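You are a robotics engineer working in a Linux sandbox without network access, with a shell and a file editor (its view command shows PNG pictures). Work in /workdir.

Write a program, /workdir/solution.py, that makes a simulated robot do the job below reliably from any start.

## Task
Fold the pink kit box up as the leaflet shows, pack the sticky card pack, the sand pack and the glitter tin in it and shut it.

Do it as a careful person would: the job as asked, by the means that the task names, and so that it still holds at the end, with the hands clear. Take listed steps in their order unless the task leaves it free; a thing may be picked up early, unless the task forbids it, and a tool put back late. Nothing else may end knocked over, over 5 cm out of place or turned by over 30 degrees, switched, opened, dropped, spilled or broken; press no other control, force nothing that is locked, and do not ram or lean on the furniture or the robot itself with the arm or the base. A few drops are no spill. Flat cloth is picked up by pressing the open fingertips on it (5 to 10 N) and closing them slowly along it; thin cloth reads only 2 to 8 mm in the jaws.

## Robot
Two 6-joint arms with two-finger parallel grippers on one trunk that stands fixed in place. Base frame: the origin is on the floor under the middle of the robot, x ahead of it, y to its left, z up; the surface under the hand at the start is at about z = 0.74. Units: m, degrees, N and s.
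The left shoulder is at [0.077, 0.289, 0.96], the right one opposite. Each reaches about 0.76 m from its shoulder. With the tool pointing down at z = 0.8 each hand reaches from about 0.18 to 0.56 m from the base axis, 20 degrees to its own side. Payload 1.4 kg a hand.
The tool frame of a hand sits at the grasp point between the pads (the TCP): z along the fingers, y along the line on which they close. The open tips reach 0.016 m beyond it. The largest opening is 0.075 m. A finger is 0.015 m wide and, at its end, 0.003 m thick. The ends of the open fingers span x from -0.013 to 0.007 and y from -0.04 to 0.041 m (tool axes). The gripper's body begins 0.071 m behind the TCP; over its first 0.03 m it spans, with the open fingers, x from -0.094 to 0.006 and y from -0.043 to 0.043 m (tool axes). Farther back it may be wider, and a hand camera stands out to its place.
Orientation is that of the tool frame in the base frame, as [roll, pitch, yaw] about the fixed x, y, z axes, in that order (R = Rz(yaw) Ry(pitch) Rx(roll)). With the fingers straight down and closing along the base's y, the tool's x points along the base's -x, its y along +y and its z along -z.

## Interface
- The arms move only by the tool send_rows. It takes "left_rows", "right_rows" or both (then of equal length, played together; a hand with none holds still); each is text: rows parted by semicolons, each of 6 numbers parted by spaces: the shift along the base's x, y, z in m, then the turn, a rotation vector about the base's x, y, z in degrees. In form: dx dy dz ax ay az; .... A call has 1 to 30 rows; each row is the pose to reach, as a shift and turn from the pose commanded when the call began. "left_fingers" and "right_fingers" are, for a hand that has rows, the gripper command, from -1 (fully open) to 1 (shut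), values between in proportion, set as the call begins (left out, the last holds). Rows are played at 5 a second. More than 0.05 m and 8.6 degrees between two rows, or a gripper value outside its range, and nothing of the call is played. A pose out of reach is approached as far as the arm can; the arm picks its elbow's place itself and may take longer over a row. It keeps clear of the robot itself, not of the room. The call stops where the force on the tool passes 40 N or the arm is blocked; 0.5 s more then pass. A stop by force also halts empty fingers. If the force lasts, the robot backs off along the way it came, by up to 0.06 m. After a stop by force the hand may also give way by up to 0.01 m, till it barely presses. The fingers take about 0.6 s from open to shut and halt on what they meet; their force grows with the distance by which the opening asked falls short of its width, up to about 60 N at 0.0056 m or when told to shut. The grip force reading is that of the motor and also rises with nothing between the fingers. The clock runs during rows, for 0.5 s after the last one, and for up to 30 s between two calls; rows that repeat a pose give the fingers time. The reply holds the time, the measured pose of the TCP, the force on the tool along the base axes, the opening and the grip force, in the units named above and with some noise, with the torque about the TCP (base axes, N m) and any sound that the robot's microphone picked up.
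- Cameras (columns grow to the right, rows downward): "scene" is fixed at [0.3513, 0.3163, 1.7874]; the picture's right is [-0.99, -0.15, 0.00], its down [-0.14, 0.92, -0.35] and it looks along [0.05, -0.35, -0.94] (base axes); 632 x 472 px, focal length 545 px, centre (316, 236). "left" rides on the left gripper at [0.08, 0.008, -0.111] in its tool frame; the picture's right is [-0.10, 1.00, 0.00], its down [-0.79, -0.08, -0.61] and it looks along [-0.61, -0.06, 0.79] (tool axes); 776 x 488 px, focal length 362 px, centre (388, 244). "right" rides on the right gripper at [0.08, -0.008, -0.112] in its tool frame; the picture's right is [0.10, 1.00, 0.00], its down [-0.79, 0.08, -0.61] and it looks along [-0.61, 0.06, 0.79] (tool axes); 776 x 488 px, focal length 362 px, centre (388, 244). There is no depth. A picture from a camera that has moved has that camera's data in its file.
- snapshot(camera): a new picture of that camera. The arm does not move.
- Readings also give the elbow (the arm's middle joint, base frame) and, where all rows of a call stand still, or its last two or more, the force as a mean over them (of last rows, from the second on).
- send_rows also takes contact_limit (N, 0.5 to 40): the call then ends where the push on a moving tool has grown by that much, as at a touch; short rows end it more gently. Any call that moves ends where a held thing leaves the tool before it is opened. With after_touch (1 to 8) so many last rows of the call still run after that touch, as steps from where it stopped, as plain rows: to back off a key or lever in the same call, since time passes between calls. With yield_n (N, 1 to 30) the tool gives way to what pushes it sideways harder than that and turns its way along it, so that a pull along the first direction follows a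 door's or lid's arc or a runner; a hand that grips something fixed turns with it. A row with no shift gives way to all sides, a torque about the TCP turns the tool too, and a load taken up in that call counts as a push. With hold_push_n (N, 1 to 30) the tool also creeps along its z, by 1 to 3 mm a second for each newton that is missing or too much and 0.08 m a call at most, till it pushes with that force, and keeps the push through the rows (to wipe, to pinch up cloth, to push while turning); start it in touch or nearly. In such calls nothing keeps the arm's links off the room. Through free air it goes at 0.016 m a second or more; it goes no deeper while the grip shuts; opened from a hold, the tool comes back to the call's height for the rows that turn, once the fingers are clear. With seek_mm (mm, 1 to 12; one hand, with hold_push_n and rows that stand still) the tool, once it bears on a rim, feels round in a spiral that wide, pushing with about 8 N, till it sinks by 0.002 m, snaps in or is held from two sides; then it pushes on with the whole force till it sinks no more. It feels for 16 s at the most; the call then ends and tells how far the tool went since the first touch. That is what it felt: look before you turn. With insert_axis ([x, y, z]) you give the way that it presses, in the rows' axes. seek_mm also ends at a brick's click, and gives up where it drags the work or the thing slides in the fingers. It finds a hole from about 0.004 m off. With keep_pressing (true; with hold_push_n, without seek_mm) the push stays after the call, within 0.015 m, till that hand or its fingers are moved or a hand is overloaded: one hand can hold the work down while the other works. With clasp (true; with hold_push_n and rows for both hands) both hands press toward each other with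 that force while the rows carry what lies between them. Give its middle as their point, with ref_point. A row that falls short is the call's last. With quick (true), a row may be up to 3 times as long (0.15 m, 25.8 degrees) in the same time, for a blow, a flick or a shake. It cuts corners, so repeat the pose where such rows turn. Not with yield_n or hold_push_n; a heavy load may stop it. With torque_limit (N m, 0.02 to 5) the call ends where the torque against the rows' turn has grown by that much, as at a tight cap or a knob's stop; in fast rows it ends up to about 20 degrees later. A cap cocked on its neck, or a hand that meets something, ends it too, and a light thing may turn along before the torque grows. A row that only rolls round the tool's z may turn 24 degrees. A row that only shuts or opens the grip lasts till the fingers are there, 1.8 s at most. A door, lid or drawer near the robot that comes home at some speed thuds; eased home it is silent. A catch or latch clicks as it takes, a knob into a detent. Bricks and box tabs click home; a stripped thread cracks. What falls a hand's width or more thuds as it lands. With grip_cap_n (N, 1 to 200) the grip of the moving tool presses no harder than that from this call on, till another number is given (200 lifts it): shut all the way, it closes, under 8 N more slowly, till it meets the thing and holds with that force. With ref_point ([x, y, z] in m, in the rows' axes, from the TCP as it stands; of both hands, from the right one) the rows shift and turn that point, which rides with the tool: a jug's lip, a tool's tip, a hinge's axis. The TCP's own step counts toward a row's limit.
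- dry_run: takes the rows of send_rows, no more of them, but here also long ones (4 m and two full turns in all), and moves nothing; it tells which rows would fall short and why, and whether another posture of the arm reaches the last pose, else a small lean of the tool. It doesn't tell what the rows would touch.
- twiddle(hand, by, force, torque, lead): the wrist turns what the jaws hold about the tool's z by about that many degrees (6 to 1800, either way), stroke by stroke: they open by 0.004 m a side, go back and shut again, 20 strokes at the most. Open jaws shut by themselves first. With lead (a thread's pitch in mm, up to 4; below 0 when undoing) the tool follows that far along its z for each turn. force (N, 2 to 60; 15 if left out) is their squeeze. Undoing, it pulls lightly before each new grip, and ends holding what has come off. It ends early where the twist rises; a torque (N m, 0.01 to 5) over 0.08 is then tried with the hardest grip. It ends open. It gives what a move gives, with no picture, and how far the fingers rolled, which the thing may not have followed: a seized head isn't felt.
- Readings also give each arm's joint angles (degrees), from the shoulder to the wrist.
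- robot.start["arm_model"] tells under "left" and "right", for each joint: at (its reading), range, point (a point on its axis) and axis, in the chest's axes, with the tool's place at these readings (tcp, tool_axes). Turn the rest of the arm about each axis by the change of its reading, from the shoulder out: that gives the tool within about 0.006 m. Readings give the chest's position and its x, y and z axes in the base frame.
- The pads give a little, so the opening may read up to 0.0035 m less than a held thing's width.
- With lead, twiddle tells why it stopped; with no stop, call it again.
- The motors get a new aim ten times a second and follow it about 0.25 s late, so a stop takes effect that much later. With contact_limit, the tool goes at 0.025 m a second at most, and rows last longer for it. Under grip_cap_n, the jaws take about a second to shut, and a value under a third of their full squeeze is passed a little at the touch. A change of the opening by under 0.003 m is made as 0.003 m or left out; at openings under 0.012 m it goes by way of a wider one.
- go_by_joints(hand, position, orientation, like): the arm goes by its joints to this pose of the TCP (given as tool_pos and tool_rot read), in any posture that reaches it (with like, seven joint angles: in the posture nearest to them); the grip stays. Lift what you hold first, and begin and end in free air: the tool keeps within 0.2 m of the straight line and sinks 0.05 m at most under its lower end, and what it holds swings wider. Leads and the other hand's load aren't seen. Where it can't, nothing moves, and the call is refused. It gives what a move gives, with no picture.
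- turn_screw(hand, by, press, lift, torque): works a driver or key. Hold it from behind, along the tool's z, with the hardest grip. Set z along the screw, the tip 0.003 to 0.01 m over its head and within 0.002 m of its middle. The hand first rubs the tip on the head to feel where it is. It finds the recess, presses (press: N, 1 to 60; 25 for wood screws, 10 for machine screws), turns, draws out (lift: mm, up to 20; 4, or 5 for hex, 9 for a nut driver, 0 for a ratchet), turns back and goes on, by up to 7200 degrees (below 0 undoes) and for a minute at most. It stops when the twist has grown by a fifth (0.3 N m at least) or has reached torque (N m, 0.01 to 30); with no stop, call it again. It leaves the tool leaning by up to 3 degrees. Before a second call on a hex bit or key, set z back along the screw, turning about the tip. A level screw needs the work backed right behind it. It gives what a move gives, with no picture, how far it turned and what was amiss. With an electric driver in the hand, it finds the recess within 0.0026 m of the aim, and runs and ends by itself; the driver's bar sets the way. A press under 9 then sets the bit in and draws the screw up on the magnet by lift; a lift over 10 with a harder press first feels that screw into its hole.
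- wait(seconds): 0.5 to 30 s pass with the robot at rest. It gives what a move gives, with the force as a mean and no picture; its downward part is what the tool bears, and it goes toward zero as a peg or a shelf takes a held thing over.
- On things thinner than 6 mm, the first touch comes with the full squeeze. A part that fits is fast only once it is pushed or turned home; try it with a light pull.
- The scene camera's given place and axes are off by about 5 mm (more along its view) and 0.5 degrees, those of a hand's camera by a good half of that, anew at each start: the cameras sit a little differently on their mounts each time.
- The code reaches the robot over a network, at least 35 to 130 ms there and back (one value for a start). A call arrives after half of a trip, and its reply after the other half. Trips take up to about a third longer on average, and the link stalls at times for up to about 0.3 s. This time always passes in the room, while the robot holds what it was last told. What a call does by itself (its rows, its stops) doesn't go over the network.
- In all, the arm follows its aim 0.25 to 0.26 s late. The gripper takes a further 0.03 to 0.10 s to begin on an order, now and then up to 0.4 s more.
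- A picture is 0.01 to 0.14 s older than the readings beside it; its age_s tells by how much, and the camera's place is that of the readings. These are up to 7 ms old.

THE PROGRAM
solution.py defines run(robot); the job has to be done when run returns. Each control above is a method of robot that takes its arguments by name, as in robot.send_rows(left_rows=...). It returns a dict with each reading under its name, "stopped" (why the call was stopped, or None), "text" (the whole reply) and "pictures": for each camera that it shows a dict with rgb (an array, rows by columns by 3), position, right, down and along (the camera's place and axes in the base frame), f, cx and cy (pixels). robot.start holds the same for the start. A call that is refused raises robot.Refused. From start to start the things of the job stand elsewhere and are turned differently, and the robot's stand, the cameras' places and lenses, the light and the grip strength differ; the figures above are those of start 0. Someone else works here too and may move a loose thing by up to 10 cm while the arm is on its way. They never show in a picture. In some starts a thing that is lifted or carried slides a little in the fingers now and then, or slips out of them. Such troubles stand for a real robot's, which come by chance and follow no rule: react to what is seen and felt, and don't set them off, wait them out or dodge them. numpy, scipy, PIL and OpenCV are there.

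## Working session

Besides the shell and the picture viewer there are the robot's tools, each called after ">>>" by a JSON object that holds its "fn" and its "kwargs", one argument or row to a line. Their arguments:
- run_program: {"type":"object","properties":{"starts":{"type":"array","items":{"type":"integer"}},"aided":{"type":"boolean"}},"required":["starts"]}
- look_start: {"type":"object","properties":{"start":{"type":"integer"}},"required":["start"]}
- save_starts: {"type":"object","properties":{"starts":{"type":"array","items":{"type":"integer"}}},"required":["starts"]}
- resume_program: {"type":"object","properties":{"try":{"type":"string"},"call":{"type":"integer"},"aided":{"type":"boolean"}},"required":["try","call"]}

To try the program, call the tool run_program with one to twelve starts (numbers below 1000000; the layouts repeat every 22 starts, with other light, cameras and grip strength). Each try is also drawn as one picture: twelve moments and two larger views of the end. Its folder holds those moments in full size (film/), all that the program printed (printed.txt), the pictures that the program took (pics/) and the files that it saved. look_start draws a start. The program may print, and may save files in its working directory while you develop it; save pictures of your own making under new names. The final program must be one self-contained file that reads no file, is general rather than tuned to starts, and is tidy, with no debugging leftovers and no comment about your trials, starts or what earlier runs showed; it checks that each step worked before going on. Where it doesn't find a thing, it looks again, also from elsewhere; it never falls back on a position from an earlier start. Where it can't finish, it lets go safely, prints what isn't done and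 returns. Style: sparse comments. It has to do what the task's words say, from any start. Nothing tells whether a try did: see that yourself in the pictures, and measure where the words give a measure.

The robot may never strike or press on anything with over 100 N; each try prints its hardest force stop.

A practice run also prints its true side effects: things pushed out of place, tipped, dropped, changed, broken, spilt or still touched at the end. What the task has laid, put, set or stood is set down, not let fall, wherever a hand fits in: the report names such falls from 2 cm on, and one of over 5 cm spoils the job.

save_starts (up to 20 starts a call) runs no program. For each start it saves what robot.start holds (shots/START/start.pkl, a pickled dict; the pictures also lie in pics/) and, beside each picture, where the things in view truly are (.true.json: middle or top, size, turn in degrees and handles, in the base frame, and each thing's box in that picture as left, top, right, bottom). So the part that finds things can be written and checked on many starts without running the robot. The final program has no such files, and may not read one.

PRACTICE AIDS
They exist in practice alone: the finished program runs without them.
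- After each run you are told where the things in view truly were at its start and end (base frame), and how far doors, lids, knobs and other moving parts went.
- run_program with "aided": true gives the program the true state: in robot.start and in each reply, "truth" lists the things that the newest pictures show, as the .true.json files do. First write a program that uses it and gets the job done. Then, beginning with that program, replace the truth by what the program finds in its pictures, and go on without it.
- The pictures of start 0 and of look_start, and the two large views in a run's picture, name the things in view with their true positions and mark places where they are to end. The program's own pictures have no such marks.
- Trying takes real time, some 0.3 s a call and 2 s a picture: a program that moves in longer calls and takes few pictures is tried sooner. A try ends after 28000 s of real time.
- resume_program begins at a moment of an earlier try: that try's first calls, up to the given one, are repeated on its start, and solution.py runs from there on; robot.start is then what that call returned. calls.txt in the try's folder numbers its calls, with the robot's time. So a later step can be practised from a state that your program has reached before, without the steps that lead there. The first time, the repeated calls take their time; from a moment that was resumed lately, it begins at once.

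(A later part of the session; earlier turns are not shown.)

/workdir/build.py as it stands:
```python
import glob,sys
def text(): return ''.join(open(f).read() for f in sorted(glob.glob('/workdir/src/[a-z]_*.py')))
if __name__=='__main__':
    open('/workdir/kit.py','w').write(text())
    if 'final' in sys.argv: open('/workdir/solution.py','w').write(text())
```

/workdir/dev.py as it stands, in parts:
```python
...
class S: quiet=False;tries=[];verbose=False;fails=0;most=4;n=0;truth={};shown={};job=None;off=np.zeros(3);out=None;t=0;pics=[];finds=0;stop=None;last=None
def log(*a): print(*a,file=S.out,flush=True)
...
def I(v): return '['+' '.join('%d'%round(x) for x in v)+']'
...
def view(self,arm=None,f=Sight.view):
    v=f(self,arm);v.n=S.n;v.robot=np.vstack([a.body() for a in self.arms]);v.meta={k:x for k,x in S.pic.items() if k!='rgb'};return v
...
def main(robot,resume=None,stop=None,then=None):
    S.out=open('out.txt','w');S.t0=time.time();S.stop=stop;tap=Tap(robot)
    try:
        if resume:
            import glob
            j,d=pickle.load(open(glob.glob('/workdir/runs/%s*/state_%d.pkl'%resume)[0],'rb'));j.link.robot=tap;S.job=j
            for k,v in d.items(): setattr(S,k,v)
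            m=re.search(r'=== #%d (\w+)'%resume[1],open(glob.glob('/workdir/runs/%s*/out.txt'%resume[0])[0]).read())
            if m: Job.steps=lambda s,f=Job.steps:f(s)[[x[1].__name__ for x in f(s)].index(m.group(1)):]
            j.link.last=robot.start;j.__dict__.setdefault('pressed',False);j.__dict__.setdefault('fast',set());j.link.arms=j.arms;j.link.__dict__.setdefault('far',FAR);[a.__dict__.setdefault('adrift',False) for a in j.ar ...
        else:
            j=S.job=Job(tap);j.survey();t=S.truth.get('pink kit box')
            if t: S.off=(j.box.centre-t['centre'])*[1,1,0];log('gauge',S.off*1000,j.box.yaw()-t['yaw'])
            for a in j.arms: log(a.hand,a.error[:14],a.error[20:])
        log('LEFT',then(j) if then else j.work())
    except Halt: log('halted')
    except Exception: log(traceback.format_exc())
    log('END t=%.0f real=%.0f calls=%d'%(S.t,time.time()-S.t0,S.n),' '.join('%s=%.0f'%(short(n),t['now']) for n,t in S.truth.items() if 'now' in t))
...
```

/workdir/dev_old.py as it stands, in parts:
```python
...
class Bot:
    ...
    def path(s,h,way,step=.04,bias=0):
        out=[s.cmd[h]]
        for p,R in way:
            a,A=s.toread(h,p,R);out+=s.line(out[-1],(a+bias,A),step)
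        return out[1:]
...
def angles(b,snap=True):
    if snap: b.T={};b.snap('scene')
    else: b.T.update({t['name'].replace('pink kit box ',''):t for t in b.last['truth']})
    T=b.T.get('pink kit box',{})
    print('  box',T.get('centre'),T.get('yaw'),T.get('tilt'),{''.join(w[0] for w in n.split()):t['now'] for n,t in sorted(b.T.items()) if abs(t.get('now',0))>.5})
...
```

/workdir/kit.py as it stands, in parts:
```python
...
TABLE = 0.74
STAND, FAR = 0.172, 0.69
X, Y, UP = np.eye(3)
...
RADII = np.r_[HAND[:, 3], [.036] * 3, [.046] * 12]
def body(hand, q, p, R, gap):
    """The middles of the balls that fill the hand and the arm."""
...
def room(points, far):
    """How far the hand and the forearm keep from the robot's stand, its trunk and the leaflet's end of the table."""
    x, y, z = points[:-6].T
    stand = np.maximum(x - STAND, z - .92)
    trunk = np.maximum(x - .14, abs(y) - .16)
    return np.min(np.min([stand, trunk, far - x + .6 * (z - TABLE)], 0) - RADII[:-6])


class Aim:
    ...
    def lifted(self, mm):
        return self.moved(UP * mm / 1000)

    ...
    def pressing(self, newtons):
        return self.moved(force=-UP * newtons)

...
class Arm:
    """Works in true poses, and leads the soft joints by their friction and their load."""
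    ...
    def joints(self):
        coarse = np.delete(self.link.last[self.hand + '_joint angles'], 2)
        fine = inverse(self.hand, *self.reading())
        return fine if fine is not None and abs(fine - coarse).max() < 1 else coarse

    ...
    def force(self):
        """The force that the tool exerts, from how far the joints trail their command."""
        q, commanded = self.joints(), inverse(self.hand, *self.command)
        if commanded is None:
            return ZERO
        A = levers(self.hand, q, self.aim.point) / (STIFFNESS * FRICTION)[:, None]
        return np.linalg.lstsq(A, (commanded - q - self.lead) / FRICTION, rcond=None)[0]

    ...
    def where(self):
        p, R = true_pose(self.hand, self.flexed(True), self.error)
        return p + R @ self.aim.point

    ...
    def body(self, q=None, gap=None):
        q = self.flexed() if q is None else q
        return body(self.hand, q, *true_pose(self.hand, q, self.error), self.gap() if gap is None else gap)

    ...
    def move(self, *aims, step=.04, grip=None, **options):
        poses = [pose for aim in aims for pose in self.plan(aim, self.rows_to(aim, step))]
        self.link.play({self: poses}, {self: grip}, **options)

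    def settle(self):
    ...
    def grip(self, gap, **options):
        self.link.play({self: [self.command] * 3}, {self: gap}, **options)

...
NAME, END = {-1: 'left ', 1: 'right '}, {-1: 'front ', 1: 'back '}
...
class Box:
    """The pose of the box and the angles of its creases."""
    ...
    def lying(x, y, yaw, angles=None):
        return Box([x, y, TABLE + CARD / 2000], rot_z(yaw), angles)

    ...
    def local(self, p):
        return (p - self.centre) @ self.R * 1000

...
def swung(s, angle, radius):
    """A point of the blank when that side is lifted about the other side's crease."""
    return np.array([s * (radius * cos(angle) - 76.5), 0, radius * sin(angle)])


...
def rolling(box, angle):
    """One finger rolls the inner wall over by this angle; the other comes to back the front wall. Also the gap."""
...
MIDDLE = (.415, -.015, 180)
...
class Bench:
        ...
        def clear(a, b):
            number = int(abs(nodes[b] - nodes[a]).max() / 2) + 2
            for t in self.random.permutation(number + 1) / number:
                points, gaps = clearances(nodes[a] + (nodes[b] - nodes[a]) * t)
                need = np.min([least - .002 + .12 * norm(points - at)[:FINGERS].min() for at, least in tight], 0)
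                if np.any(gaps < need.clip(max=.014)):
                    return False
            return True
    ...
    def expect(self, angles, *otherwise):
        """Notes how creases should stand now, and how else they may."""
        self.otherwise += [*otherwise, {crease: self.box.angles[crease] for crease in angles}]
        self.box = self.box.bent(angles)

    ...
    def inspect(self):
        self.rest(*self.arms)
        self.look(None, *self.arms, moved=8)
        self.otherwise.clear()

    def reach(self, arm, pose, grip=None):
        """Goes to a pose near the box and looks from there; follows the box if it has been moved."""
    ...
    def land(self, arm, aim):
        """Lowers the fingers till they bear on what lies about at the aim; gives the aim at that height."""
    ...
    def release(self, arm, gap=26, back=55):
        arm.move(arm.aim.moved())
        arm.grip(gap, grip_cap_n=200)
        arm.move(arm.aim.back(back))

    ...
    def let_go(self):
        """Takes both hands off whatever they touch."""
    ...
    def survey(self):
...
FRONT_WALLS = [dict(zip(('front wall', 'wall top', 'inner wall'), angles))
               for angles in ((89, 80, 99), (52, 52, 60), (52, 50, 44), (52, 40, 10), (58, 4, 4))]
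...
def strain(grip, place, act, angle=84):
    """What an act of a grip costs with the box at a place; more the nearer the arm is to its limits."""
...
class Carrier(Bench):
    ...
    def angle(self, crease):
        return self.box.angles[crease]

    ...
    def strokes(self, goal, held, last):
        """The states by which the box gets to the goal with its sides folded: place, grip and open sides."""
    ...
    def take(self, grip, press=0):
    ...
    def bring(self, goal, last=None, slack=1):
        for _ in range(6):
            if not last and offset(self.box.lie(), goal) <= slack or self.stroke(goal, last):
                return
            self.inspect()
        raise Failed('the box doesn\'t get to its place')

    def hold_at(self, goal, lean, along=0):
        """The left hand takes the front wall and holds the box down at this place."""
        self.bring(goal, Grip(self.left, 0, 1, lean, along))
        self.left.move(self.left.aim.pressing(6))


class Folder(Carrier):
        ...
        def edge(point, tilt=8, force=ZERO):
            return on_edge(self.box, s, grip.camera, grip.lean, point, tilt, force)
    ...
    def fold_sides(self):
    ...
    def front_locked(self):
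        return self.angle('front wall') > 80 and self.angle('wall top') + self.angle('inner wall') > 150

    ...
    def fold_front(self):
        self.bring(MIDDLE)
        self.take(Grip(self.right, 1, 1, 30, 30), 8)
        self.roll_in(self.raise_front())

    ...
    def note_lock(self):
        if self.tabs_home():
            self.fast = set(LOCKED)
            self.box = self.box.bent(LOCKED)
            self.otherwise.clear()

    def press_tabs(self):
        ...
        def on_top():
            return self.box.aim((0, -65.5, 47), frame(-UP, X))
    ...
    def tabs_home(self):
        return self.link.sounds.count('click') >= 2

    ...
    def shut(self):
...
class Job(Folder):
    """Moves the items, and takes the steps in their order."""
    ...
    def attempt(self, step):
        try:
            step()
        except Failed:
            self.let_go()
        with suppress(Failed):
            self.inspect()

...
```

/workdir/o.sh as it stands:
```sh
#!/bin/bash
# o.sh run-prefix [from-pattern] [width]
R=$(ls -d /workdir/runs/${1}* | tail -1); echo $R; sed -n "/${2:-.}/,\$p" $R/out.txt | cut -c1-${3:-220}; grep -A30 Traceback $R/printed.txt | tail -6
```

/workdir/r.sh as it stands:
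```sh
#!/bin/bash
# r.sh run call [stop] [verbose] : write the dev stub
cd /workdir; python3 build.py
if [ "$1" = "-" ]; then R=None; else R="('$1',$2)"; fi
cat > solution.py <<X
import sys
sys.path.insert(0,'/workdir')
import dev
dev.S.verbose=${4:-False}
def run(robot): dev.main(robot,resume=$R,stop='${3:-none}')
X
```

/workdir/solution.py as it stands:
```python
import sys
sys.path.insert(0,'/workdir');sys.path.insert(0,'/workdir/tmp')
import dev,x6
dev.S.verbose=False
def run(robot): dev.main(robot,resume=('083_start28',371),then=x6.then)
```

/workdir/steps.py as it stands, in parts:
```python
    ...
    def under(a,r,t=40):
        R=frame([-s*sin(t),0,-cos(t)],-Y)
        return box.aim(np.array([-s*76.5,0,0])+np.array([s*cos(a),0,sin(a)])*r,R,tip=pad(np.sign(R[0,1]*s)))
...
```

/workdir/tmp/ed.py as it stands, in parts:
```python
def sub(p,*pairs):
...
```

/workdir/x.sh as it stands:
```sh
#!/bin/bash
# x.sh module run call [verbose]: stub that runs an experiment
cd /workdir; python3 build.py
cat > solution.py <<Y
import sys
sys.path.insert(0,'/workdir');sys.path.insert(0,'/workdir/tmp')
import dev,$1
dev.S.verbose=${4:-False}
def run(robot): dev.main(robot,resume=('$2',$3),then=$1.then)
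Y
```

```bash
cd /workdir && sed -n '/=== #1[5-9][0-9] fold_sides/,/=== #2[0-9][0-9]/p' runs/083_start26/out.txt | cut -c1-230 | head -32; for s in 23 24 25 28 29 32 33 35 36 42 43; do grep -h "lever:1" runs/083_start$s/out.txt | tail -n 4 | head -2 | cut -c1-150; done
```

```text
=== #153 fold_sides  t=225 real=182 [506 -70 -25]
#155 look l 0.90 moved[-1 1] -0.2 err[0 2] -0  
#159 land:1288>drag L e[3 -1 6] F[2 0 -4] g0.0 BOX=[509 -75 742 -26 0]
#160 drag:1467>fold_sides L e[6 -1 1] F[-11 0 6] g0.0
#163 look rl 0.89 moved[3 -2] 0.1 err[0 -1] 1  
#169 drag:1471>fold_sides L e[4 -1 3] F[-1 1 0] g0.0 R e[6 2 1] F[-1 -1 2] g0.0 BOX=[443 -31 742 -39 0]
#175 look slr 0.94 moved[1 -1] 3.7 err[0 0] -0  
=== #176 fold_sides  t=262 real=233 [443 -27 -39]
#178 look r 0.94 moved[0 -1] -0.0 err[0 -1] -0  
#186 look lr 0.90 moved[1 0] -0.0 err[1 -1] -0  
#193 lever:1637>fold_sides L e[0 -1 0] F[8 1 1] g74.8 R e[-2 1 -1] F[-2 -1 -15] g0.0 BOX=[449 -36 774 -39 25] ls=5 bw=7 rs=24
#195 lever:1640>fold_sides L e[-3 -1 -1] F[0 2 4] g74.4 R e[-1 2 -1] F[0 -1 -16] g0.0 BOX=[444 -31 748 -39 5] ls=1 bw=0 rs=5
#196 lever:1643>fold_sides L e[-69 -2 -92] F[35 -20 -25] g74.4 q[27 30 140 -28 69 80] miss[ -1.8   8.9  18.  -25.4  -1.4  -1.7] STOP row 12 (left hand): the force on the tool passed its limit at 40 N (the readings
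!!! FAILED stopped in row 12 (left hand): the force on the tool passed its limit at 40 N (the readings are from after the stop); the commanded pose is now the measured one fold_sides:1665>lever:1643>move:368>play:448
#202 let_go:1317 R e[-1 1 -4] F[0 -2 6] g22.0 BOX=[443 -33 742 -39 0] rs=7
#209 look slr 0.94 moved[1 0] -0.0 err[1 0] -0 rs-4  
=== #210 fold_sides  t=313 real=280 [443 -29 -39]
#191 lever:1643>fold_sides R e[-1 2 1] F[2 0 7] g75.0 BOX=[416 -26 783 -92 32] fw=3 rs=4 bw=9 ls=32
#192 lever:1646>fold_sides R e[-4 2 3] F[3 -1 4] g2.1 BOX=[416 -23 787 -92 36] rs=8 ls=36 llw=4
#172 lever:1643>fold_sides L e[5 1 4] F[-1 0 2] g75.0 BOX=[464 44 784 -57 34] rs=33 ls=4 bw=10
#173 lever:1646>fold_sides L e[3 1 4] F[-1 0 3] g2.2 BOX=[464 43 787 -57 36] rs=35 ls=9
#174 lever:1643>fold_sides L e[-1 0 2] F[2 0 0] g75.0 BOX=[342 -8 781 -118 31] rs=31 bw=9 ls=4
#175 lever:1646>fold_sides L e[3 0 4] F[-2 1 6] g2.2 BOX=[341 -11 786 -118 35] rs=35 ls=10 rlw=4
#187 lever:1643>fold_sides R e[1 1 1] F[-1 0 0] g75.0 BOX=[366 -117 782 -46 32] ls=32 rs=4 bw=9 l=4
#188 lever:1646>fold_sides R e[-2 4 4] F[1 -2 3] g2.1 BOX=[363 -115 786 -46 36] ls=35 rs=9 llw=5
#201 lever:1643>fold_sides R e[0 0 0] F[1 -1 7] g75.0 BOX=[374 -130 782 -43 32] ls=32 fw=2 bw=9 rs=4
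#202 lever:1646>fold_sides R e[1 4 3] F[0 -2 4] g1.9 BOX=[373 -129 785 -43 35] ls=34 rs=11 llw=4
#200 lever:1643>fold_sides R e[3 -2 3] F[-2 0 4] g75.0 BOX=[480 -25 783 71 33] ls=4 bw=9 l=4 rs=33
#201 lever:1646>fold_sides R e[3 -2 3] F[-2 1 3] g2.0 BOX=[480 -23 787 71 36] ls=9 rs=36
#230 lever:1643>fold_sides R e[1 -2 0] F[0 1 3] g74.9 BOX=[449 -90 783 76 32] ls=4 bw=9 fw=2 rs=32
#231 lever:1646>fold_sides R e[4 -2 3] F[-4 1 5] g2.2 BOX=[450 -87 787 76 36] ls=8 rs=36 rlw=4
#227 lever:1643>fold_sides R e[3 -1 2] F[-3 0 6] g75.0 BOX=[493 -25 784 38 33] ls=4 bw=9 rs=32
#228 lever:1646>fold_sides R e[7 -2 6] F[-9 -1 8] g2.2 BOX=[496 -23 790 38 37] ls=7 rs=35
#158 lever:1643>fold_sides R e[-5 3 4] F[-2 -2 -1] g74.9 BOX=[489 21 784 -132 33] rs=4 ls=33 bw=10
#159 lever:1646>fold_sides R e[-4 2 3] F[0 -1 2] g2.3 BOX=[490 22 787 -132 36] rs=9 ls=35
#193 lever:1643>fold_sides L e[-3 -1 3] F[2 0 4] g74.9 BOX=[450 -72 783 102 33] bw=9 ls=33 rs=4
#194 lever:1646>fold_sides L e[-3 0 2] F[4 0 6] g2.2 BOX=[450 -73 786 103 35] llw=4 ls=35 rs=10
#191 lever:1643>fold_sides R e[-2 0 0] F[4 0 9] g75.0 BOX=[373 -74 782 -80 32] rs=4 bw=9 ls=32
#192 lever:1646>fold_sides R e[-6 0 4] F[6 0 7] g2.0 BOX=[372 -71 788 -80 37] rs=8 ls=36 llw=4
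```

```bash
cd /workdir && cat > tmp/e.py <<'E'
import sys; sys.path.insert(0,'/workdir/tmp')
from ed import sub
sub('g_fold',
("        for _ in range(3):\n            if self.seat_tabs():\n","    def note_lock(self):"),
'''        for _ in range(3):
            self.squeeze()
            if self.seat_tabs():
                break
        self.release(arm, 30, 50)
        self.release(self.right)
        self.note_lock()

    def squeeze(self):
        """Shuts the double wall; a pull helps its tabs over the base."""
        arm, closed = self.left, rolling(self.box, 180)[0]
        closed = closed.lifted(min(0, arm.where()[2] - closed.p[2]) * 1000)
        for pull, cap in ((4, 30), (10, 50), (16, 50)):
            with suppress(Failed):
                arm.move(closed.pressing(-pull), grip=0, grip_cap_n=cap)
                arm.grip(0)
            if arm.gap() < 10:
                break

    def seat_tabs(self):
        """Presses on the pinched wall while the grip eases, which drags the tabs into their slots; tells if they caught."""
        arm, pinched = self.left, self.left.aim

        def here():
            return pinched.lifted((arm.where()[2] - pinched.p[2]) * 1000)
        for cap in (30, 24, 20, 17, 14, 12):
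            if not self.tabs_home():
                arm.move(here().pressing(23), grip=0, grip_cap_n=cap)
                arm.grip(0)
        arm.move(here(), grip=0, grip_cap_n=4)
        arm.grip(0)
        return arm.gap() < 11

''')
E
cat tmp/ed.py
```

```text
def sub(p,*pairs):
    p='/workdir/src/'+p+('' if p.endswith('.py') else '.py') if '/' not in p else p
    s=open(p).read()
    for a,b in zip(pairs[::2],pairs[1::2]):
        if isinstance(a,tuple): i=s.index(a[0]);k=s.index(a[1],i) if a[1] else len(s);s=s[:i]+b+s[k:]
        else:
            assert s.count(a)==1,(p,a,s.count(a));s=s.replace(a,b)
    open(p,'w').write(s)
```

```bash
cd /workdir && for s in 23 24 25 26 32 33 35 36 42; do echo "## $s"; sed -n '/=== .* shut/,$p' runs/083_start$s/out.txt | tail -n 9 | cut -c1-150 | grep -v "^LEFT"; done
```

```text
## 23
#705 press_home:1859>shut L e[-1 -1 -4] F[-1 -1 5] g42.2 l=90 lf=90
#713 look slr 0.99 moved[-1 -8] 1.2 err[-2 -1] 0 wt+10 iw-10  
=== #714 press_lid  t=1011 real=1159 [411 -3 -179]
#715 go:1244>reach L e[3 -3 -3] F[-4 1 19] g0.0
#716 look l 0.89 moved[1 0] -0.2 err[-1 -1] -0 wt+10 iw-10  
#720 press_lid:1869 L e[-1 -1 -6] F[-2 0 16] g0.0 rbe=89 bw=87 lf=88
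#724 look slr 0.98 moved[-1 -1] 0.5 err[-1 -2] 0 wt+10 iw-10  
END t=1026 real=1176 calls=724 rfe=90 fw=90 rs=89 wt=79 iw=100 rbe=89 lfe=90 bw=87 ls=89 lbe=91 rlw=88 l=91 llw=88 lf=88
## 24
#679 shut:1850 L e[0 3 -3] F[0 -3 11] g42.0 BOX=[417 -1 741 -179 0] scp=[439 14 751 2 0] sp=[377 -7 752 91 0] gt=[443 -38 752 -126 0] l=84
#680 press_home:1859>shut L e[0 1 -3] F[0 -1 3] g42.0 bw=90 l=91 lf=90
#688 look slr 0.98 moved[-2 -10] 1.1 err[-2 -1] 0 wt+10 iw-10  
=== #689 press_lid  t=1001 real=1173 [414 -1 -179]
#691 look l 0.90 moved[5 1] 0.1 err[3 0] 0 wt+10 iw-10  
#695 press_lid:1869 L e[-1 -1 -3] F[0 -1 8] g0.0 bw=87 rbe=89
#699 look slr 0.98 moved[-5 -1] 0.2 err[-2 -1] 0 wt+10 iw-10  
END t=1016 real=1190 calls=699 iw=100 wt=79 fw=90 rfe=90 lfe=90 rs=89 ls=89 bw=87 rbe=89 lbe=91 llw=88 l=92 lf=88 rlw=88
## 25
#687 shut:1847 L e[1 3 -4] F[0 -3 9] g42.2 R e[3 1 -4] F[-1 -1 2] g66.0 BOX=[419 -5 741 -179 0] scp=[443 7 751 -179 0] sp=[381 -13 752 91 0] gt=[446 -
#688 shut:1850 L e[-2 7 -3] F[0 -3 8] g42.2 l=85
#689 press_home:1859>shut L e[-1 1 -5] F[-1 -2 7] g42.0 l=92 lf=88
#697 look slr 0.97 moved[-6 -3] 0.5 err[-1 0] -0 wt+8 iw-8 l-4  
=== #698 press_lid  t=998 real=1173 [415 -5 -179]
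#700 look l 0.90 moved[0 0] 0.4 err[-1 0] -0 wt+8 l-4 iw-8  
#708 look slr 0.97 moved[0 1] -0.2 err[-1 0] -0 wt+8 iw-8 l-5  
END t=1014 real=1187 calls=708 rs=89 rbe=90 rfe=90 bw=90 fw=89 wt=81 iw=98 ls=89 rlw=88 l=92 lbe=93 lfe=90 llw=88 lf=88
## 26
#747 shut:1847 L e[0 5 -1] F[0 -3 1] g42.4 R e[3 1 -4] F[0 0 3] g66.4 BOX=[414 -14 741 180 0] scp=[439 -1 751 180 0] sp=[376 -22 752 89 0] gt=[442 -55
#748 shut:1850 L e[-3 8 0] F[0 -2 -1] g42.4 BOX=[414 -11 741 -180 0] scp=[439 3 751 180 0] sp=[376 -18 752 90 0] gt=[442 -51 752 -115 0] l=82
#749 press_home:1859>shut L e[-1 2 -2] F[-1 -2 2] g42.4 l=90 lf=90
#757 look slr 0.97 moved[3 -7] 1.2 err[0 0] 0 wt+7 bw+8 iw-7 l-10  
=== #758 press_lid  t=1097 real=1285 [413 -6 -180]
#760 look l 0.90 moved[-1 0] 0.5 err[-1 1] 1 wt+7 l-4 iw-7  
#768 look slr 0.99 moved[1 -1] -0.1 err[0 0] 1 wt+7 iw-7  
END t=1112 real=1301 calls=768 lfe=90 ls=89 fw=89 wt=82 iw=97 lbe=91 bw=87 rfe=90 rs=89 llw=88 l=90 rbe=89 rlw=87 lf=89
## 32
#707 shut:1847 L e[-2 3 -2] F[0 -2 1] g42.2 R e[0 2 -2] F[0 -2 0] g65.8 BOX=[414 -8 741 -180 0] scp=[437 6 751 -179 0] sp=[374 -14 752 -90 0] gt=[439 
#708 shut:1850 L e[-3 8 -1] F[0 -2 1] g42.2 BOX=[413 -4 741 -179 0] scp=[437 10 751 -179 0] sp=[373 -10 752 -89 0] gt=[439 -42 752 -162 0] l=82 lf=95
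#709 press_home:1859>shut L e[-2 3 -2] F[0 -1 -2] g42.2 l=90 lf=90
#717 look slr 0.97 moved[0 -9] -0.0 err[-2 -1] -1 wt+9 iw-9 l-4  
=== #718 press_lid  t=1022 real=1184 [415 -2 180]
#720 look l 0.93 moved[3 -1] 0.6 err[1 -2] -0 wt+9 iw-9  
#728 look slr 0.98 moved[-1 1] 0.2 err[-1 -1] -0 wt+9 iw-9 l-5  
END t=1037 real=1200 calls=728 lbe=90 ls=89 bw=90 llw=88 l=91 lfe=90 fw=89 rbe=90 rs=89 wt=80 rlw=88 rfe=90 iw=99 lf=90
## 33
#749 shut:1847 L e[-1 2 -2] F[1 0 -4] g42.2 R e[-1 0 -2] F[0 0 2] g66.6 BOX=[406 -6 741 179 0] scp=[433 8 751 -1 0] sp=[367 -12 752 88 0] gt=[431 -43 
#750 shut:1850 L e[-3 8 -1] F[0 -2 2] g42.2 BOX=[406 -1 741 179 0] scp=[433 14 751 -1 0] sp=[367 -7 752 89 0] gt=[431 -38 752 -155 0] l=82
#751 press_home:1859>shut L e[-2 2 -1] F[0 -1 -4] g42.2 BOX=[405 2 741 180 0] gt=[431 -35 752 -154 0] bw=90 l=90 lf=90
#759 look slr 0.99 moved[1 -12] 0.2 err[-3 1] -0 wt+10 iw-9  
=== #760 press_lid  t=1058 real=1208 [414 -1 180]
#762 look l 0.88 moved[-1 0] -0.0 err[-4 1] -0 wt+10 iw-9  
#770 look slr 0.99 moved[1 -1] 0.3 err[-3 1] -0 wt+10 iw-9  
END t=1073 real=1224 calls=770 lbe=91 ls=89 bw=90 llw=88 lfe=90 l=91 fw=90 wt=80 rbe=90 rs=89 iw=99 rlw=88 lf=89 rfe=90
## 35
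#742 shut:1847 L e[0 4 -1] F[0 -2 -3] g42.2 R e[3 2 -4] F[0 -1 3] g65.8 BOX=[416 -12 741 -179 0] scp=[438 2 751 -180 0] sp=[378 -23 752 91 0] gt=[442 
#743 shut:1850 L e[-1 8 0] F[1 -2 -8] g42.2 BOX=[416 -5 741 -178 0] scp=[438 9 751 -179 0] sp=[377 -16 752 92 0] gt=[442 -45 752 86 0] l=83 lf=93
#744 press_home:1859>shut L e[-1 5 0] F[0 -2 -7] g42.1 l=90 lf=90
#752 look slr 0.98 moved[-1 -10] 2.1 err[-3 0] -1 wt+8 iw-8  
=== #753 press_lid  t=1106 real=1262 [414 -3 -179]
#755 look l 0.91 moved[2 -1] 0.0 err[-1 -1] -1 wt+8 iw-8  
#763 look slr 0.97 moved[-1 1] 0.3 err[-2 0] -0 wt+8 iw-8  
END t=1121 real=1278 calls=763 lfe=90 ls=89 fw=89 wt=81 iw=98 lbe=91 bw=90 rfe=90 rs=89 llw=87 rbe=90 rlw=88 l=91 lf=89
## 36
#648 shut:1847 L e[0 0 -3] F[0 -1 6] g42.2 R e[1 1 -5] F[0 0 3] g65.7 BOX=[411 -9 741 179 0] scp=[436 5 751 179 0] sp=[372 -14 752 -91 0] gt=[438 -49 
#649 shut:1850 L e[-3 5 -2] F[1 -2 4] g42.2 l=83 lf=94
#650 press_home:1859>shut L e[-1 1 -2] F[0 -1 3] g42.2 l=91 lf=89
#658 look slr 0.98 moved[3 -7] 0.8 err[-2 -2] -0 wt+9 iw-9  
=== #659 press_lid  t=1003 real=1109 [414 -9 179]
#661 look l 0.93 moved[2 0] -0.3 err[0 -2] -1 wt+9 iw-9  
#669 look slr 0.98 moved[-1 0] 0.9 err[-1 -1] 0 wt+9 iw-9  
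END t=1019 real=1125 calls=669 rlw=88 rbe=91 wt=80 iw=99 fw=89 rfe=90 rs=89 lfe=91 ls=89 bw=89 lbe=90 l=92 llw=88 lf=88
## 42
#688 press_home:1859>shut L e[1 -1 -3] F[0 -1 2] g41.9 l=91 lf=89
#691 shut:1853 L e[-2 0 -3] F[0 -1 1] g41.9 lbe=89 bw=87
#696 look slr 0.99 moved[0 -3] 1.1 err[-3 0] 1 wt+9  
=== #697 press_lid  t=1098 real=1263 [411 -8 -179]
#699 look l 0.92 moved[3 -1] -0.3 err[1 -1] 0 wt+9 iw-9  
#701 press_home:1859>press_lid L e[1 -1 -3] F[-1 -1 -4] g0.0 l=94 lf=86
#707 look slr 0.98 moved[-3 1] 0.6 err[-2 1] 1 wt+9 iw-9 lf+5  
END t=1114 real=1279 calls=707 lbe=89 llw=88 bw=87 l=94 ls=89 lf=86 rlw=88 rbe=89 rs=89 lfe=90 fw=89 rfe=90 wt=80 iw=99
```

```bash
cd /workdir && python3 tmp/e.py && cat > tmp/e.py <<'E'
import sys; sys.path.insert(0,'/workdir/tmp')
from ed import sub
sub('g_fold',
'''            if not self.tabs_home():
                arm.move(here().pressing(23), grip=0, grip_cap_n=cap)
                arm.grip(0)
''','''            if not self.tabs_home():
                with suppress(Failed):
                    arm.move(here().pressing(23), grip=0, grip_cap_n=cap)
                    arm.grip(0)
''',
'''    def press_tabs(self):
        arm = self.left
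''','''    def press_tabs(self):
        """Presses on the wall's top; failing that, pinches the wall, which brings the tabs over their slots again."""
        if not self.front_locked():
            return self.fold_front()
        arm = self.left
        self.expect(*FRONT_WALLS)
''',
'''        self.bring(MIDDLE, slack=3)
        self.reach(arm, lambda: on_top().lifted(35), 0)
        landed = self.land(arm, on_top())
        for push in (12, 19, 25, 30, 34):
            if not self.tabs_home():
                arm.move(*[landed.pressing(push)] * 3)
        arm.move(landed, landed.lifted(40))
''','''        self.bring(MIDDLE, slack=3)
        self.reach(arm, lambda: on_top().lifted(35), 0)
        landed = self.land(arm, on_top())
        for push in (12, 19, 25, 30):
            if not self.tabs_home():
                arm.move(*[landed.pressing(push)] * 3)
        arm.move(landed, landed.lifted(40))
        if not self.tabs_home():
            self.hold_at(MIDDLE, 8)
            self.seat_tabs()
            self.release(arm, 30, 50)
''',
'''    box = Box.lying(*place, {name + 'side': max(angle, 48) for name in NAME.values()})''',
'''    box = Box.lying(*place, {name + 'side': angle if angle > 30 else 45 for name in NAME.values()})''',
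'''        low = {s: 12 if self.angle(NAME[s] + 'side') <= 30 else 45 for s in NAME}
''','''        angles = {s: np.ceil(self.angle(NAME[s] + 'side')) for s in NAME}
''',
'''                moves = [((place, each, flat), 30 + strain(each, place, 'take', low[each.s] if each.s in flat else 84))
                         for each in grips]''',
'''                moves = [((place, each, flat), 30 + 25 * self.missed[each] * (len(path) == 1)
                          + strain(each, place, 'take', angles[each.s] if each.s in flat else 84)) for each in grips]''',
'''        self.take(grip)
        path = self.strokes(goal, grip, last) or path[1:]
''','''        self.missed[grip] += 1
        self.take(grip)
        self.missed.clear()
        path = self.strokes(goal, grip, last) or path[1:]
''')
sub('f_bench','''        self.random = np''','''        self.missed = Counter()
        self.random = np''')
sub('a_arm','from collections import namedtuple','from collections import Counter, namedtuple')
sub('h_pack',"lambda: not self.tabs_home(), 2)","lambda: not self.tabs_home(), 4)")
E
python3 tmp/e.py && sed -i "s/j.__dict__.setdefault('pressed',False);/j.__dict__.setdefault('pressed',False);j.__dict__.setdefault('missed',Counter());/" dev.py && cat > tmp/x7.py <<'E'
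import dev
from dev import *
def then(self):
    S.verbose=False
    f=Arm.move
    def move(arm,*aims,**o):
        if len(aims)==6 and o.get('step')==.02 and aims[1].force[2]<.2:
            for a in aims:
                f(arm,a,**o);t=S.truth
                log('  at',I(self.box.local(arm.where())),'aim',I(self.box.local(a.p)),'F',I(self.box.R.T@arm.force()),'read',I(self.link.last[arm.hand+'_contact_force']),I(arm.joints()),'low %.1f'%(np.min(arm.body()[:,2]-RADII-TABLE)*1000),'room %.0f'%(room(arm.body(),FAR)*1000),'rs %.1f ls %.1f'%(t['right side']['now'],t['left side']['now']))
                self.sight.view()
            raise Halt
        f(arm,*aims,**o)
    Arm.move=move
    self.fold_sides()
E
./x.sh x7 083_start26 176
```

```text
(no output)
```

>>> {"fn": "resume_program", "kwargs": {
  "try": "083_start26",
  "call": 176,
  "aided": true
}}

```text
start 26: the program ran to its end; ended at 299 s after 31 calls; force stops 0; side effects: kit box right side is still touched; kit box left side is still touched; picture: runs/086_start26/film.png
truly, at the start (base frame, m): pink kit box middle [0.506, -0.074, 0.741], turned -25.0 degrees; sticky card pack middle [0.385, -0.335, 0.748], turned 134.0 degrees; pink kit box inside top [0.507, -0.073, 0.743], turned -25.0 degrees; sand pack middle [0.618, 0.318, 0.749], turned 172.0 degrees; glitter tin middle [0.529, 0.271, 0.749], turned -115.0 degrees; pink kit box left front ear middle [0.376, -0.117, 0.741], turned to -0.0 degrees (shut 90.0, open 0.0); pink kit box left side middle [0.417, -0.032, 0.741], turned to -0.0 degrees (shut 90.0, open 0.0); pink kit box front wall middle [0.467, -0.157, 0.741], turned to -0.0 degrees (shut 90.0, open 0.0); pink kit box wall top middle [0.456,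 -0.18, 0.741], turned to -0.0 degrees (shut 90.0, open 0.0); pink kit box inner wall middle [0.445, -0.203, 0.741], turned to 0.0 degrees (shut 90.0, open 0.0); pink kit box left back ear middle [0.456, 0.051, 0.741], turned to 0.0 degrees (shut 90.0, open 0.0); pink kit box left lid wing middle [0.504, 0.128, 0.741], turned to 0.0 degrees (shut 90.0, open 0.0); pink kit box back wall middle [0.546, 0.009, 0.741], turned to -0.0 degrees (shut 90.0, open 0.0); pink kit box right front ear middle [0.555, -0.202, 0.741], turned to -0.0 degrees (shut 90.0, open 0.0); pink kit box right side middle [0.596, -0.117, 0.741], turned to -0.0 degrees (shut 90.0, open 0.0); pink kit box lid middle [0.583, 0.087, 0.741], turned to 0.0 degrees (shut 90.0, open 0.0)
truly, at the end (base frame, m): pink kit box middle [0.453, -0.039, 0.784], turned -39.0 degrees; sticky card pack middle [0.337, -0.454, 0.748], turned 133.0 degrees; pink kit box inside top [0.455, -0.038, 0.785], turned -39.0 degrees; sand pack middle [0.409, 0.377, 0.749], turned 172.0 degrees; glitter tin middle [0.442, 0.487, 0.749], turned -116.0 degrees; pink kit box right side middle [0.52, -0.094, 0.742], turned to 33.3 degrees (shut 90.0, open 0.0); pink kit box left side middle [0.39, 0.012, 0.84], turned to 4.3 degrees (shut 90.0, open 0.0); pink kit box right front ear middle [0.461, -0.167, 0.742], turned to 0.0 degrees (shut 90.0, open 0.0); pink kit box left back ear middle [0.448, 0.083, 0.84], turned to 0.0 degrees (shut 90.0, open 0.0); pink kit box right back ear middle [0.578, -0.023, 0.742], turned to 0.1 degrees (shut 90.0, open 0.0); pink kit box left front ear middle [0.331, -0.061, 0.84], turned to 0.0 degrees (shut 90.0, open 0.0); pink kit box front wall middle [0.396, -0.111, 0.785], turned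 to 2.3 degrees (shut 90.0, open 0.0); pink kit box back wall middle [0.513, 0.03, 0.787], turned to 9.6 degrees (shut 90.0, open 0.0); pink kit box wall top middle [0.38, -0.131, 0.786], turned to 0.0 degrees (shut 90.0, open 0.0); pink kit box inner wall middle [0.364, -0.151, 0.787], turned to 0.0 degrees (shut 90.0, open 0.0); pink kit box left lid wing middle [0.519, 0.138, 0.853], turned to 0.1 degrees (shut 90.0, open 0.0)
truly, parts that move: pink kit box left front ear turns from 90 (shut) to 0 (open) degrees: -0 at the start, -0 to -0 on the way, 0 at the end; pink kit box left side turns from 90 (shut) to 0 (open) degrees: -0 at the start, -0 to 4.9 on the way, 4.3 at the end; pink kit box front wall turns from 90 (shut) to 0 (open) degrees: -0 at the start, -0 to 2.3 on the way, 2.3 at the end; pink kit box wall top turns from 90 (shut) to 0 (open) degrees: -0 at the start, -0 to -0 on the way, 0 at the end; pink kit box inner wall turns from 90 (shut) to 0 (open) degrees: 0 at the start, 0 to 0 on the way, 0 at the end; pink kit box left back ear turns from 90 (shut) to 0 (open) degrees: 0 at the start, 0 to 0 on the way, 0 at the end; pink kit box left lid wing turns from 90 (shut) to 0 (open) degrees: 0 at the start, 0 to 0.1 on the way, 0.1 at the end; pink kit box back wall turns from 90 (shut) to 0 (open) degrees: -0 at the start, -0 to 9.7 on the way, 9.6 at the end
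```

```bash
cd /workdir && ./o.sh 086
```

```text
/workdir/runs/086_start26
#178 look r 0.94 moved[0 -1] 0.2 err[0 -1] 0  
#186 look lr 0.90 moved[0 0] -0.3 err[1 -1] -0  
#193 lever:1640>fold_sides L e[1 -1 1] F[7 1 -2] g74.8 R e[-1 1 -1] F[-3 -1 -14] g0.0 BOX=[449 -36 774 -39 25] ls=5 bw=7 rs=25
#195 lever:1643>fold_sides L e[-3 -2 -1] F[0 2 4] g74.4 R e[0 1 0] F[0 0 -17] g0.0 BOX=[444 -31 748 -39 5] ls=1 bw=1 rs=5
  at [-150 -3 28] aim [-143 0 31] F [-2 4 8] read [4 -2 -3] [27 22 142 -21 70 80] low 26.0 room 26 rs 4.7 ls 1.3
  at [-144 -3 2] aim [-138 0 4] F [0 2 3] read [-5 5 9] [27 30 141 -29 69 80] low -0.1 room 26 rs 4.7 ls 1.3
  at [-109 -1 2] aim [-105 0 3] F [0 1 2] read [-3 4 3] [28 33 133 -25 70 81] low -0.2 room 20 rs 5.1 ls 0.7
#202 lever:1646>fold_sides L e[0 0 0] F[-1 1 3] g74.4 BOX=[445 -32 761 -39 14] fw=2 bw=4 rs=14
  at [-98 0 31] aim [-99 0 31] F [-1 1 3] read [-1 1 -4] [28 28 131 -19 70 81] low 28.6 room 25 rs 14.5 ls 1.2
#204 lever:1646>fold_sides L e[3 0 2] F[-2 1 4] g74.4 BOX=[448 -35 772 -39 24] bw=6 rs=24
  at [-87 0 63] aim [-91 0 61] F [-2 1 4] read [0 1 -5] [28 24 128 -11 71 82] low 60.7 room 17 rs 23.5 ls 3.2
#206 lever:1646>fold_sides L e[5 0 4] F[-1 0 3] g74.4 BOX=[453 -39 784 -39 34] ls=4 bw=10 rs=33
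  at [-71 0 96] aim [-76 0 92] F [-1 0 3] read [0 1 -5] [29 21 122 -4 70 82] low 93.3 room 20 rs 33.4 ls 4.3
halted
END t=299 real=43 calls=207 lfe=0 ls=4 fw=2 wt=0 iw=0 lbe=0 bw=10 rfe=0 rs=33 llw=0 l=0 rbe=0 rlw=2 lf=0
```

```bash
cd /workdir && cat > tmp/e.py <<'E'
import sys; sys.path.insert(0,'/workdir/tmp')
from ed import sub
sub('g_fold',
'''        arm.move(*[edge(swung(s, angle, radius), 40, UP * angle / 8)
                   for angle, radius in ((8, 222), (1, 215), (1, 182), (10, 178), (20, 178), (31, 178))], step=.02)
''','''        under = [edge(swung(s, angle, radius), 40, UP * angle / 8)
                 for angle, radius in ((8, 222), (1.3, 213), (1.5, 190), (10, 178), (20, 178), (31, 178))]
        arm.move(*under[:2], step=.02)
        arm.settle()
        arm.move(*under[2:], step=.015)
''')
sub('h_pack',
('    def attempt(self, step):',None),
'''    def attempt(self, step):
        try:
            step()
        except (Failed, self.link.robot.Refused):
            self.let_go()
        with suppress(Failed):
            self.inspect()

    def work(self):
        """Gives the steps that aren't done."""
        steps = self.steps()
        for k, (_, step, left, tries) in enumerate(steps):
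            for _ in range(tries):
                if left():
                    self.attempt(step)
            if left():
                return [name for name, *_ in steps[k:]]
        return []


def run(robot):
    job = Job(robot)
    left = [name for name, *_ in job.steps()]
    try:
        job.survey()
        left = job.work()
    except (Failed, robot.Refused) as trouble:
        print('Stopped:', trouble)
        with suppress(robot.Refused):
            job.let_go()
    print('Not done: ' + ', '.join(left) if left else 'The box is folded, packed and shut.')
''')
E
python3 tmp/e.py && python3 build.py final && python3 -m pyflakes solution.py; wc solution.py
```

```text
  2167  12463 101373 solution.py
python3.13: No module named pyflakes
```

```bash
cd /workdir && ./r.sh - 0
```

```text
(no output)
```

>>> {"fn": "run_program", "kwargs": {
  "starts": [30,31,34,37,38,40,41,51,65,50,44,39],
  "aided": true
}}

```text
start 30: the program ran to its end; ended at 285 s after 191 calls; force stops 0; side effects: kit glitter on the floor; kit glitter was dropped, not set down; glitter tin was let fall 72 cm into its place; picture: runs/087_start30/film.png
truly, at the start (base frame, m): pink kit box middle [0.433, 0.008, 0.741], turned -87.0 degrees; sticky card pack middle [0.59, -0.171, 0.748], turned -45.0 degrees; pink kit box inside top [0.434, 0.008, 0.743], turned -87.0 degrees; sand pack middle [0.589, 0.255, 0.749], turned -147.0 degrees; glitter tin middle [0.354, 0.317, 0.749], turned -144.0 degrees; pink kit box left front ear middle [0.334, 0.102, 0.741], turned to -0.0 degrees (shut 90.0, open 0.0); pink kit box left side middle [0.428, 0.107, 0.741], turned to -0.0 degrees (shut 90.0, open 0.0); pink kit box right front ear middle [0.343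, -0.096, 0.741], turned to -0.0 degrees (shut 90.0, open 0.0); pink kit box inner wall middle [0.29, 0.001, 0.741], turned to -0.0 degrees (shut 90.0, open 0.0); pink kit box wall top middle [0.315, 0.002, 0.741], turned to -0.0 degrees (shut 90.0, open 0.0); pink kit box front wall middle [0.341, 0.003, 0.741], turned to -0.0 degrees (shut 90.0, open 0.0); pink kit box left back ear middle [0.519, 0.111, 0.741], turned to 0.0 degrees (shut 90.0, open 0.0); pink kit box right side middle [0.437, -0.092, 0.741], turned to -0.0 degrees (shut 90.0, open 0.0); pink kit box back wall middle [0.524, 0.012, 0.741], turned to -0.0 degrees (shut 90.0, open 0.0); pink kit box left lid wing middle [0.609, 0.105, 0.741], turned to 0.0 degrees (shut 90.0, open 0.0); pink kit box right back ear middle [0.529, -0.087, 0.741], turned to 0.0 degrees (shut 90.0, open 0.0)
truly, at the end (base frame, m): pink kit box middle [0.431, 0.006, 0.742], turned -87.0 degrees; sticky card pack middle [0.448, -0.46, 0.748], turned -44.0 degrees; pink kit box inside top [0.432, 0.006, 0.743], turned -87.0 degrees; sand pack middle [0.409, 0.381, 0.749], turned -147.0 degrees; glitter tin middle [0.199, 0.389, 0.009], turned -34.0 degrees; pink kit box right front ear middle [0.341, -0.093, 0.755], turned to -0.0 degrees (shut 90.0, open 0.0); pink kit box left front ear middle [0.332, 0.099, 0.748], turned to 0.4 degrees (shut 90.0, open 0.0); pink kit box left side middle [0.426, 0.104, 0.748], turned to 17.2 degrees (shut 90.0, open 0.0); pink kit box right side middle [0.435, -0.088, 0.756], turned to 38.1 degrees (shut 90.0, open 0.0); pink kit box left back ear middle [0.517, 0.108, 0.748], turned to 0.1 degrees (shut 90.0, open 0.0); pink kit box right back ear middle [0.527, -0.084, 0.755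], turned to 0.0 degrees (shut 90.0, open 0.0); pink kit box front wall middle [0.339, 0.001, 0.742], turned to 0.9 degrees (shut 90.0, open 0.0); pink kit box wall top middle [0.313, 0.0, 0.742], turned to -0.0 degrees (shut 90.0, open 0.0); pink kit box inner wall middle [0.288, -0.002, 0.743], turned to -0.0 degrees (shut 90.0, open 0.0); pink kit box left lid wing middle [0.607, 0.104, 0.742], turned to 1.4 degrees (shut 90.0, open 0.0); pink kit box back wall middle [0.522, 0.01, 0.742], turned to -0.1 degrees (shut 90.0, open 0.0)
truly, parts that move: pink kit box left front ear turns from 90 (shut) to 0 (open) degrees: -0 at the start, -0 to 0.4 on the way, 0.4 at the end; pink kit box left side turns from 90 (shut) to 0 (open) degrees: -0 at the start, -0 to 36.1 on the way, 17.2 at the end; pink kit box right front ear turns from 90 (shut) to 0 (open) degrees: -0 at the start, -0 to -0 on the way, -0 at the end; pink kit box inner wall turns from 90 (shut) to 0 (open) degrees: -0 at the start, -0 to -0 on the way, -0 at the end; pink kit box wall top turns from 90 (shut) to 0 (open) degrees: -0 at the start, -0 to -0 on the way, -0 at the end; pink kit box front wall turns from 90 (shut) to 0 (open) degrees: -0 at the start, -0 to 2 on the way, 0.9 at the end; pink kit box left back ear turns from 90 (shut) to 0 (open) degrees: 0 at the start, 0 to 0.1 on the way, 0.1 at the end; pink kit box right side turns from 90 (shut) to 0 (open) degrees: -0 at the start, -0 to 46.7 on the way, 38.1 at the end

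start 31: the program ran to its end; ended at 298 s after 193 calls; force stops 0; side effects: none; picture: runs/087_start31/film.png
truly, at the start (base frame, m): pink kit box middle [0.41, 0.013, 0.741], turned -61.0 degrees; sticky card pack middle [0.312, -0.217, 0.748], turned 100.0 degrees; pink kit box inside top [0.411, 0.014, 0.743], turned -61.0 degrees; sand pack middle [0.271, 0.337, 0.749], turned -94.0 degrees; glitter tin middle [0.356, 0.254, 0.749], turned -33.0 degrees; pink kit box inner wall middle [0.284, -0.056, 0.741], turned to 0.0 degrees (shut 90.0, open 0.0); pink kit box wall top middle [0.306, -0.044, 0.741], turned to -0.0 degrees (shut 90.0, open 0.0); pink kit box front wall middle [0.329, -0.031, 0.741], turned to -0.0 degrees (shut 90.0, open 0.0); pink kit box right front ear middle [0.375, -0.119, 0.741], turned to -0.0 degrees (shut 90.0, open 0.0); pink kit box left front ear middle [0.279, 0.054, 0.741], turned to -0.0 degrees (shut 90.0, open 0.0); pink kit box left side middle [0.362, 0.1, 0.741], turned to -0.0 degrees (shut 90.0, open 0.0); pink kit box left back ear middle [0.442, 0.144, 0.741], turned to 0.0 degrees (shut 90.0, open 0.0); pink kit box right side middle [0.457, -0.074, 0.741], turned to -0.0 degrees (shut 90.0, open 0.0); pink kit box left lid wing middle [0.525, 0.178, 0.741], turned to 0.0 degrees (shut 90.0, open 0.0); pink kit box back wall middle [0.49, 0.057, 0.741], turned to -0.0 degrees (shut 90.0, open 0.0); pink kit box right back ear middle [0.537, -0.03, 0.741], turned to 0.0 degrees (shut 90.0, open 0.0)
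truly, at the end (base frame, m): pink kit box middle [0.408, 0.013, 0.742], turned -61.0 degrees; sticky card pack middle [0.351, -0.442, 0.748], turned 101.0 degrees; pink kit box inside top [0.41, 0.014, 0.743], turned -61.0 degrees; sand pack middle [0.304, 0.396, 0.749], turned -95.0 degrees; pink kit box right front ear middle [0.373, -0.118, 0.748], turned to 1.0 degrees (shut 90.0, open 0.0); pink kit box left back ear middle [0.443, 0.14, 0.756], turned to 0.0 degrees (shut 90.0, open 0.0); pink kit box left side middle [0.363, 0.096, 0.756], turned to 39.0 degrees (shut 90.0, open 0.0); pink kit box left lid wing middle [0.524, 0.179, 0.742], turned to 0.0 degrees (shut 90.0, open 0.0); pink kit box inner wall middle [0.283, -0.056, 0.743], turned to -0.0 degrees (shut 90.0, open 0.0); pink kit box right side middle [0.456, -0.073, 0.748], turned to 16.8 degrees (shut 90.0, open 0.0); pink kit box wall top middle [0.305, -0.044, 0.742], turned to -0.0 degrees (shut 90.0, open 0.0); pink kit box left front ear middle [0.28, 0.05, 0.756], turned to -0.0 degrees (shut 90.0, open 0.0); pink kit box front wall middle [0.328, -0.031, 0.742], turned to 1.0 degrees (shut 90.0, open 0.0); pink kit box back wall middle [0.489, 0.058, 0.742], turned to -0.1 degrees (shut 90.0, open 0.0); pink kit box lid middle [0.564, 0.1, 0.742], turned to 0.1 degrees (shut 90.0, open 0.0); pink kit box right back ear middle [0.536, -0.028, 0.748], turned to 0.2 degrees (shut 90.0, open 0.0)
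truly, parts that move: pink kit box inner wall turns from 90 (shut) to 0 (open) degrees: 0 at the start, 0 to 0 on the way, -0 at the end; pink kit box wall top turns from 90 (shut) to 0 (open) degrees: -0 at the start, -0 to -0 on the way, -0 at the end; pink kit box front wall turns from 90 (shut) to 0 (open) degrees: -0 at the start, -0 to 2.8 on the way, 1 at the end; pink kit box right front ear turns from 90 (shut) to 0 (open) degrees: -0 at the start, -0 to 1 on the way, 1 at the end; pink kit box left front ear turns from 90 (shut) to 0 (open) degrees: -0 at the start, -0 to -0 on the way, -0 at the end; pink kit box left side turns from 90 (shut) to 0 (open) degrees: -0 at the start, -0 to 49.1 on the way, 39 at the end; pink kit box left back ear turns from 90 (shut) to 0 (open) degrees: 0 at the start, 0 to 0 on the way, 0 at the end; pink kit box right side turns from 90 (shut) to 0 (open) degrees: -0 at the start, -0 to 35.4 on the way, 16.8 at the end

start 34: the program ran to its end; ended at 287 s after 194 calls; force stops 0; side effects: none; picture: runs/087_start34/film.png
truly, at the start (base frame, m): pink kit box middle [0.45, -0.124, 0.741], turned -113.0 degrees; sticky card pack middle [0.282, -0.307, 0.748], turned -76.0 degrees; pink kit box inside top [0.451, -0.125, 0.743], turned -113.0 degrees; sand pack middle [0.43, 0.083, 0.749], turned -114.0 degrees; glitter tin middle [0.268, 0.012, 0.749], turned 13.0 degrees; pink kit box right front ear middle [0.324, -0.178, 0.741], turned to -0.0 degrees (shut 90.0, open 0.0); pink kit box right side middle [0.411, -0.216, 0.741], turned to -0.0 degrees (shut 90.0, open 0.0); pink kit box inner wall middle [0.318, -0.068, 0.741], turned to 0.0 degrees (shut 90.0, open 0.0); pink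 kit box left front ear middle [0.402, 0.004, 0.741], turned to -0.0 degrees (shut 90.0, open 0.0); pink kit box wall top middle [0.342, -0.078, 0.741], turned to -0.0 degrees (shut 90.0, open 0.0); pink kit box front wall middle [0.366, -0.088, 0.741], turned to -0.0 degrees (shut 90.0, open 0.0); pink kit box right back ear middle [0.495, -0.251, 0.741], turned to 0.0 degrees (shut 90.0, open 0.0); pink kit box left side middle [0.489, -0.033, 0.741], turned to -0.0 degrees (shut 90.0, open 0.0); pink kit box back wall middle [0.534, -0.16, 0.741], turned to -0.0 degrees (shut 90.0, open 0.0); pink kit box right lid wing middle [0.581, -0.277, 0.741], turned to 0.0 degrees (shut 90.0, open 0.0); pink kit box lid middle [0.614, -0.195, 0.741], turned to -0.0 degrees (shut 90.0, open 0.0)
truly, at the end (base frame, m): pink kit box middle [0.448, -0.126, 0.742], turned -113.0 degrees; sticky card pack middle [0.34, -0.455, 0.748], turned -75.0 degrees; pink kit box inside top [0.45, -0.127, 0.743], turned -113.0 degrees; sand pack middle [0.415, 0.378, 0.749], turned -114.0 degrees; glitter tin middle [0.306, 0.388, 0.749], turned 13.0 degrees; pink kit box right side middle [0.411, -0.213, 0.756], turned to 38.1 degrees (shut 90.0, open 0.0); pink kit box right front ear middle [0.325, -0.176, 0.755], turned to 0.0 degrees (shut 90.0, open 0.0); pink kit box right back ear middle [0.495, -0.249, 0.755], turned to 0.0 degrees (shut 90.0, open 0.0); pink kit box front wall middle [0.364, -0.09, 0.742], turned to 0.9 degrees (shut 90.0, open 0.0); pink kit box wall top middle [0.34, -0.08, 0.742], turned to -0.0 degrees (shut 90.0, open 0.0); pink kit box inner wall middle [0.316, -0.07, 0.743], turned to -0.0 degrees (shut 90.0, open 0.0); pink kit box back wall middle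 [0.533, -0.162, 0.742], turned to -0.0 degrees (shut 90.0, open 0.0); pink kit box right lid wing middle [0.58, -0.279, 0.742], turned to 0.0 degrees (shut 90.0, open 0.0); pink kit box left front ear middle [0.4, 0.001, 0.748], turned to 0.6 degrees (shut 90.0, open 0.0); pink kit box lid middle [0.612, -0.196, 0.742], turned to 0.0 degrees (shut 90.0, open 0.0); pink kit box left side middle [0.487, -0.036, 0.748], turned to 16.8 degrees (shut 90.0, open 0.0)
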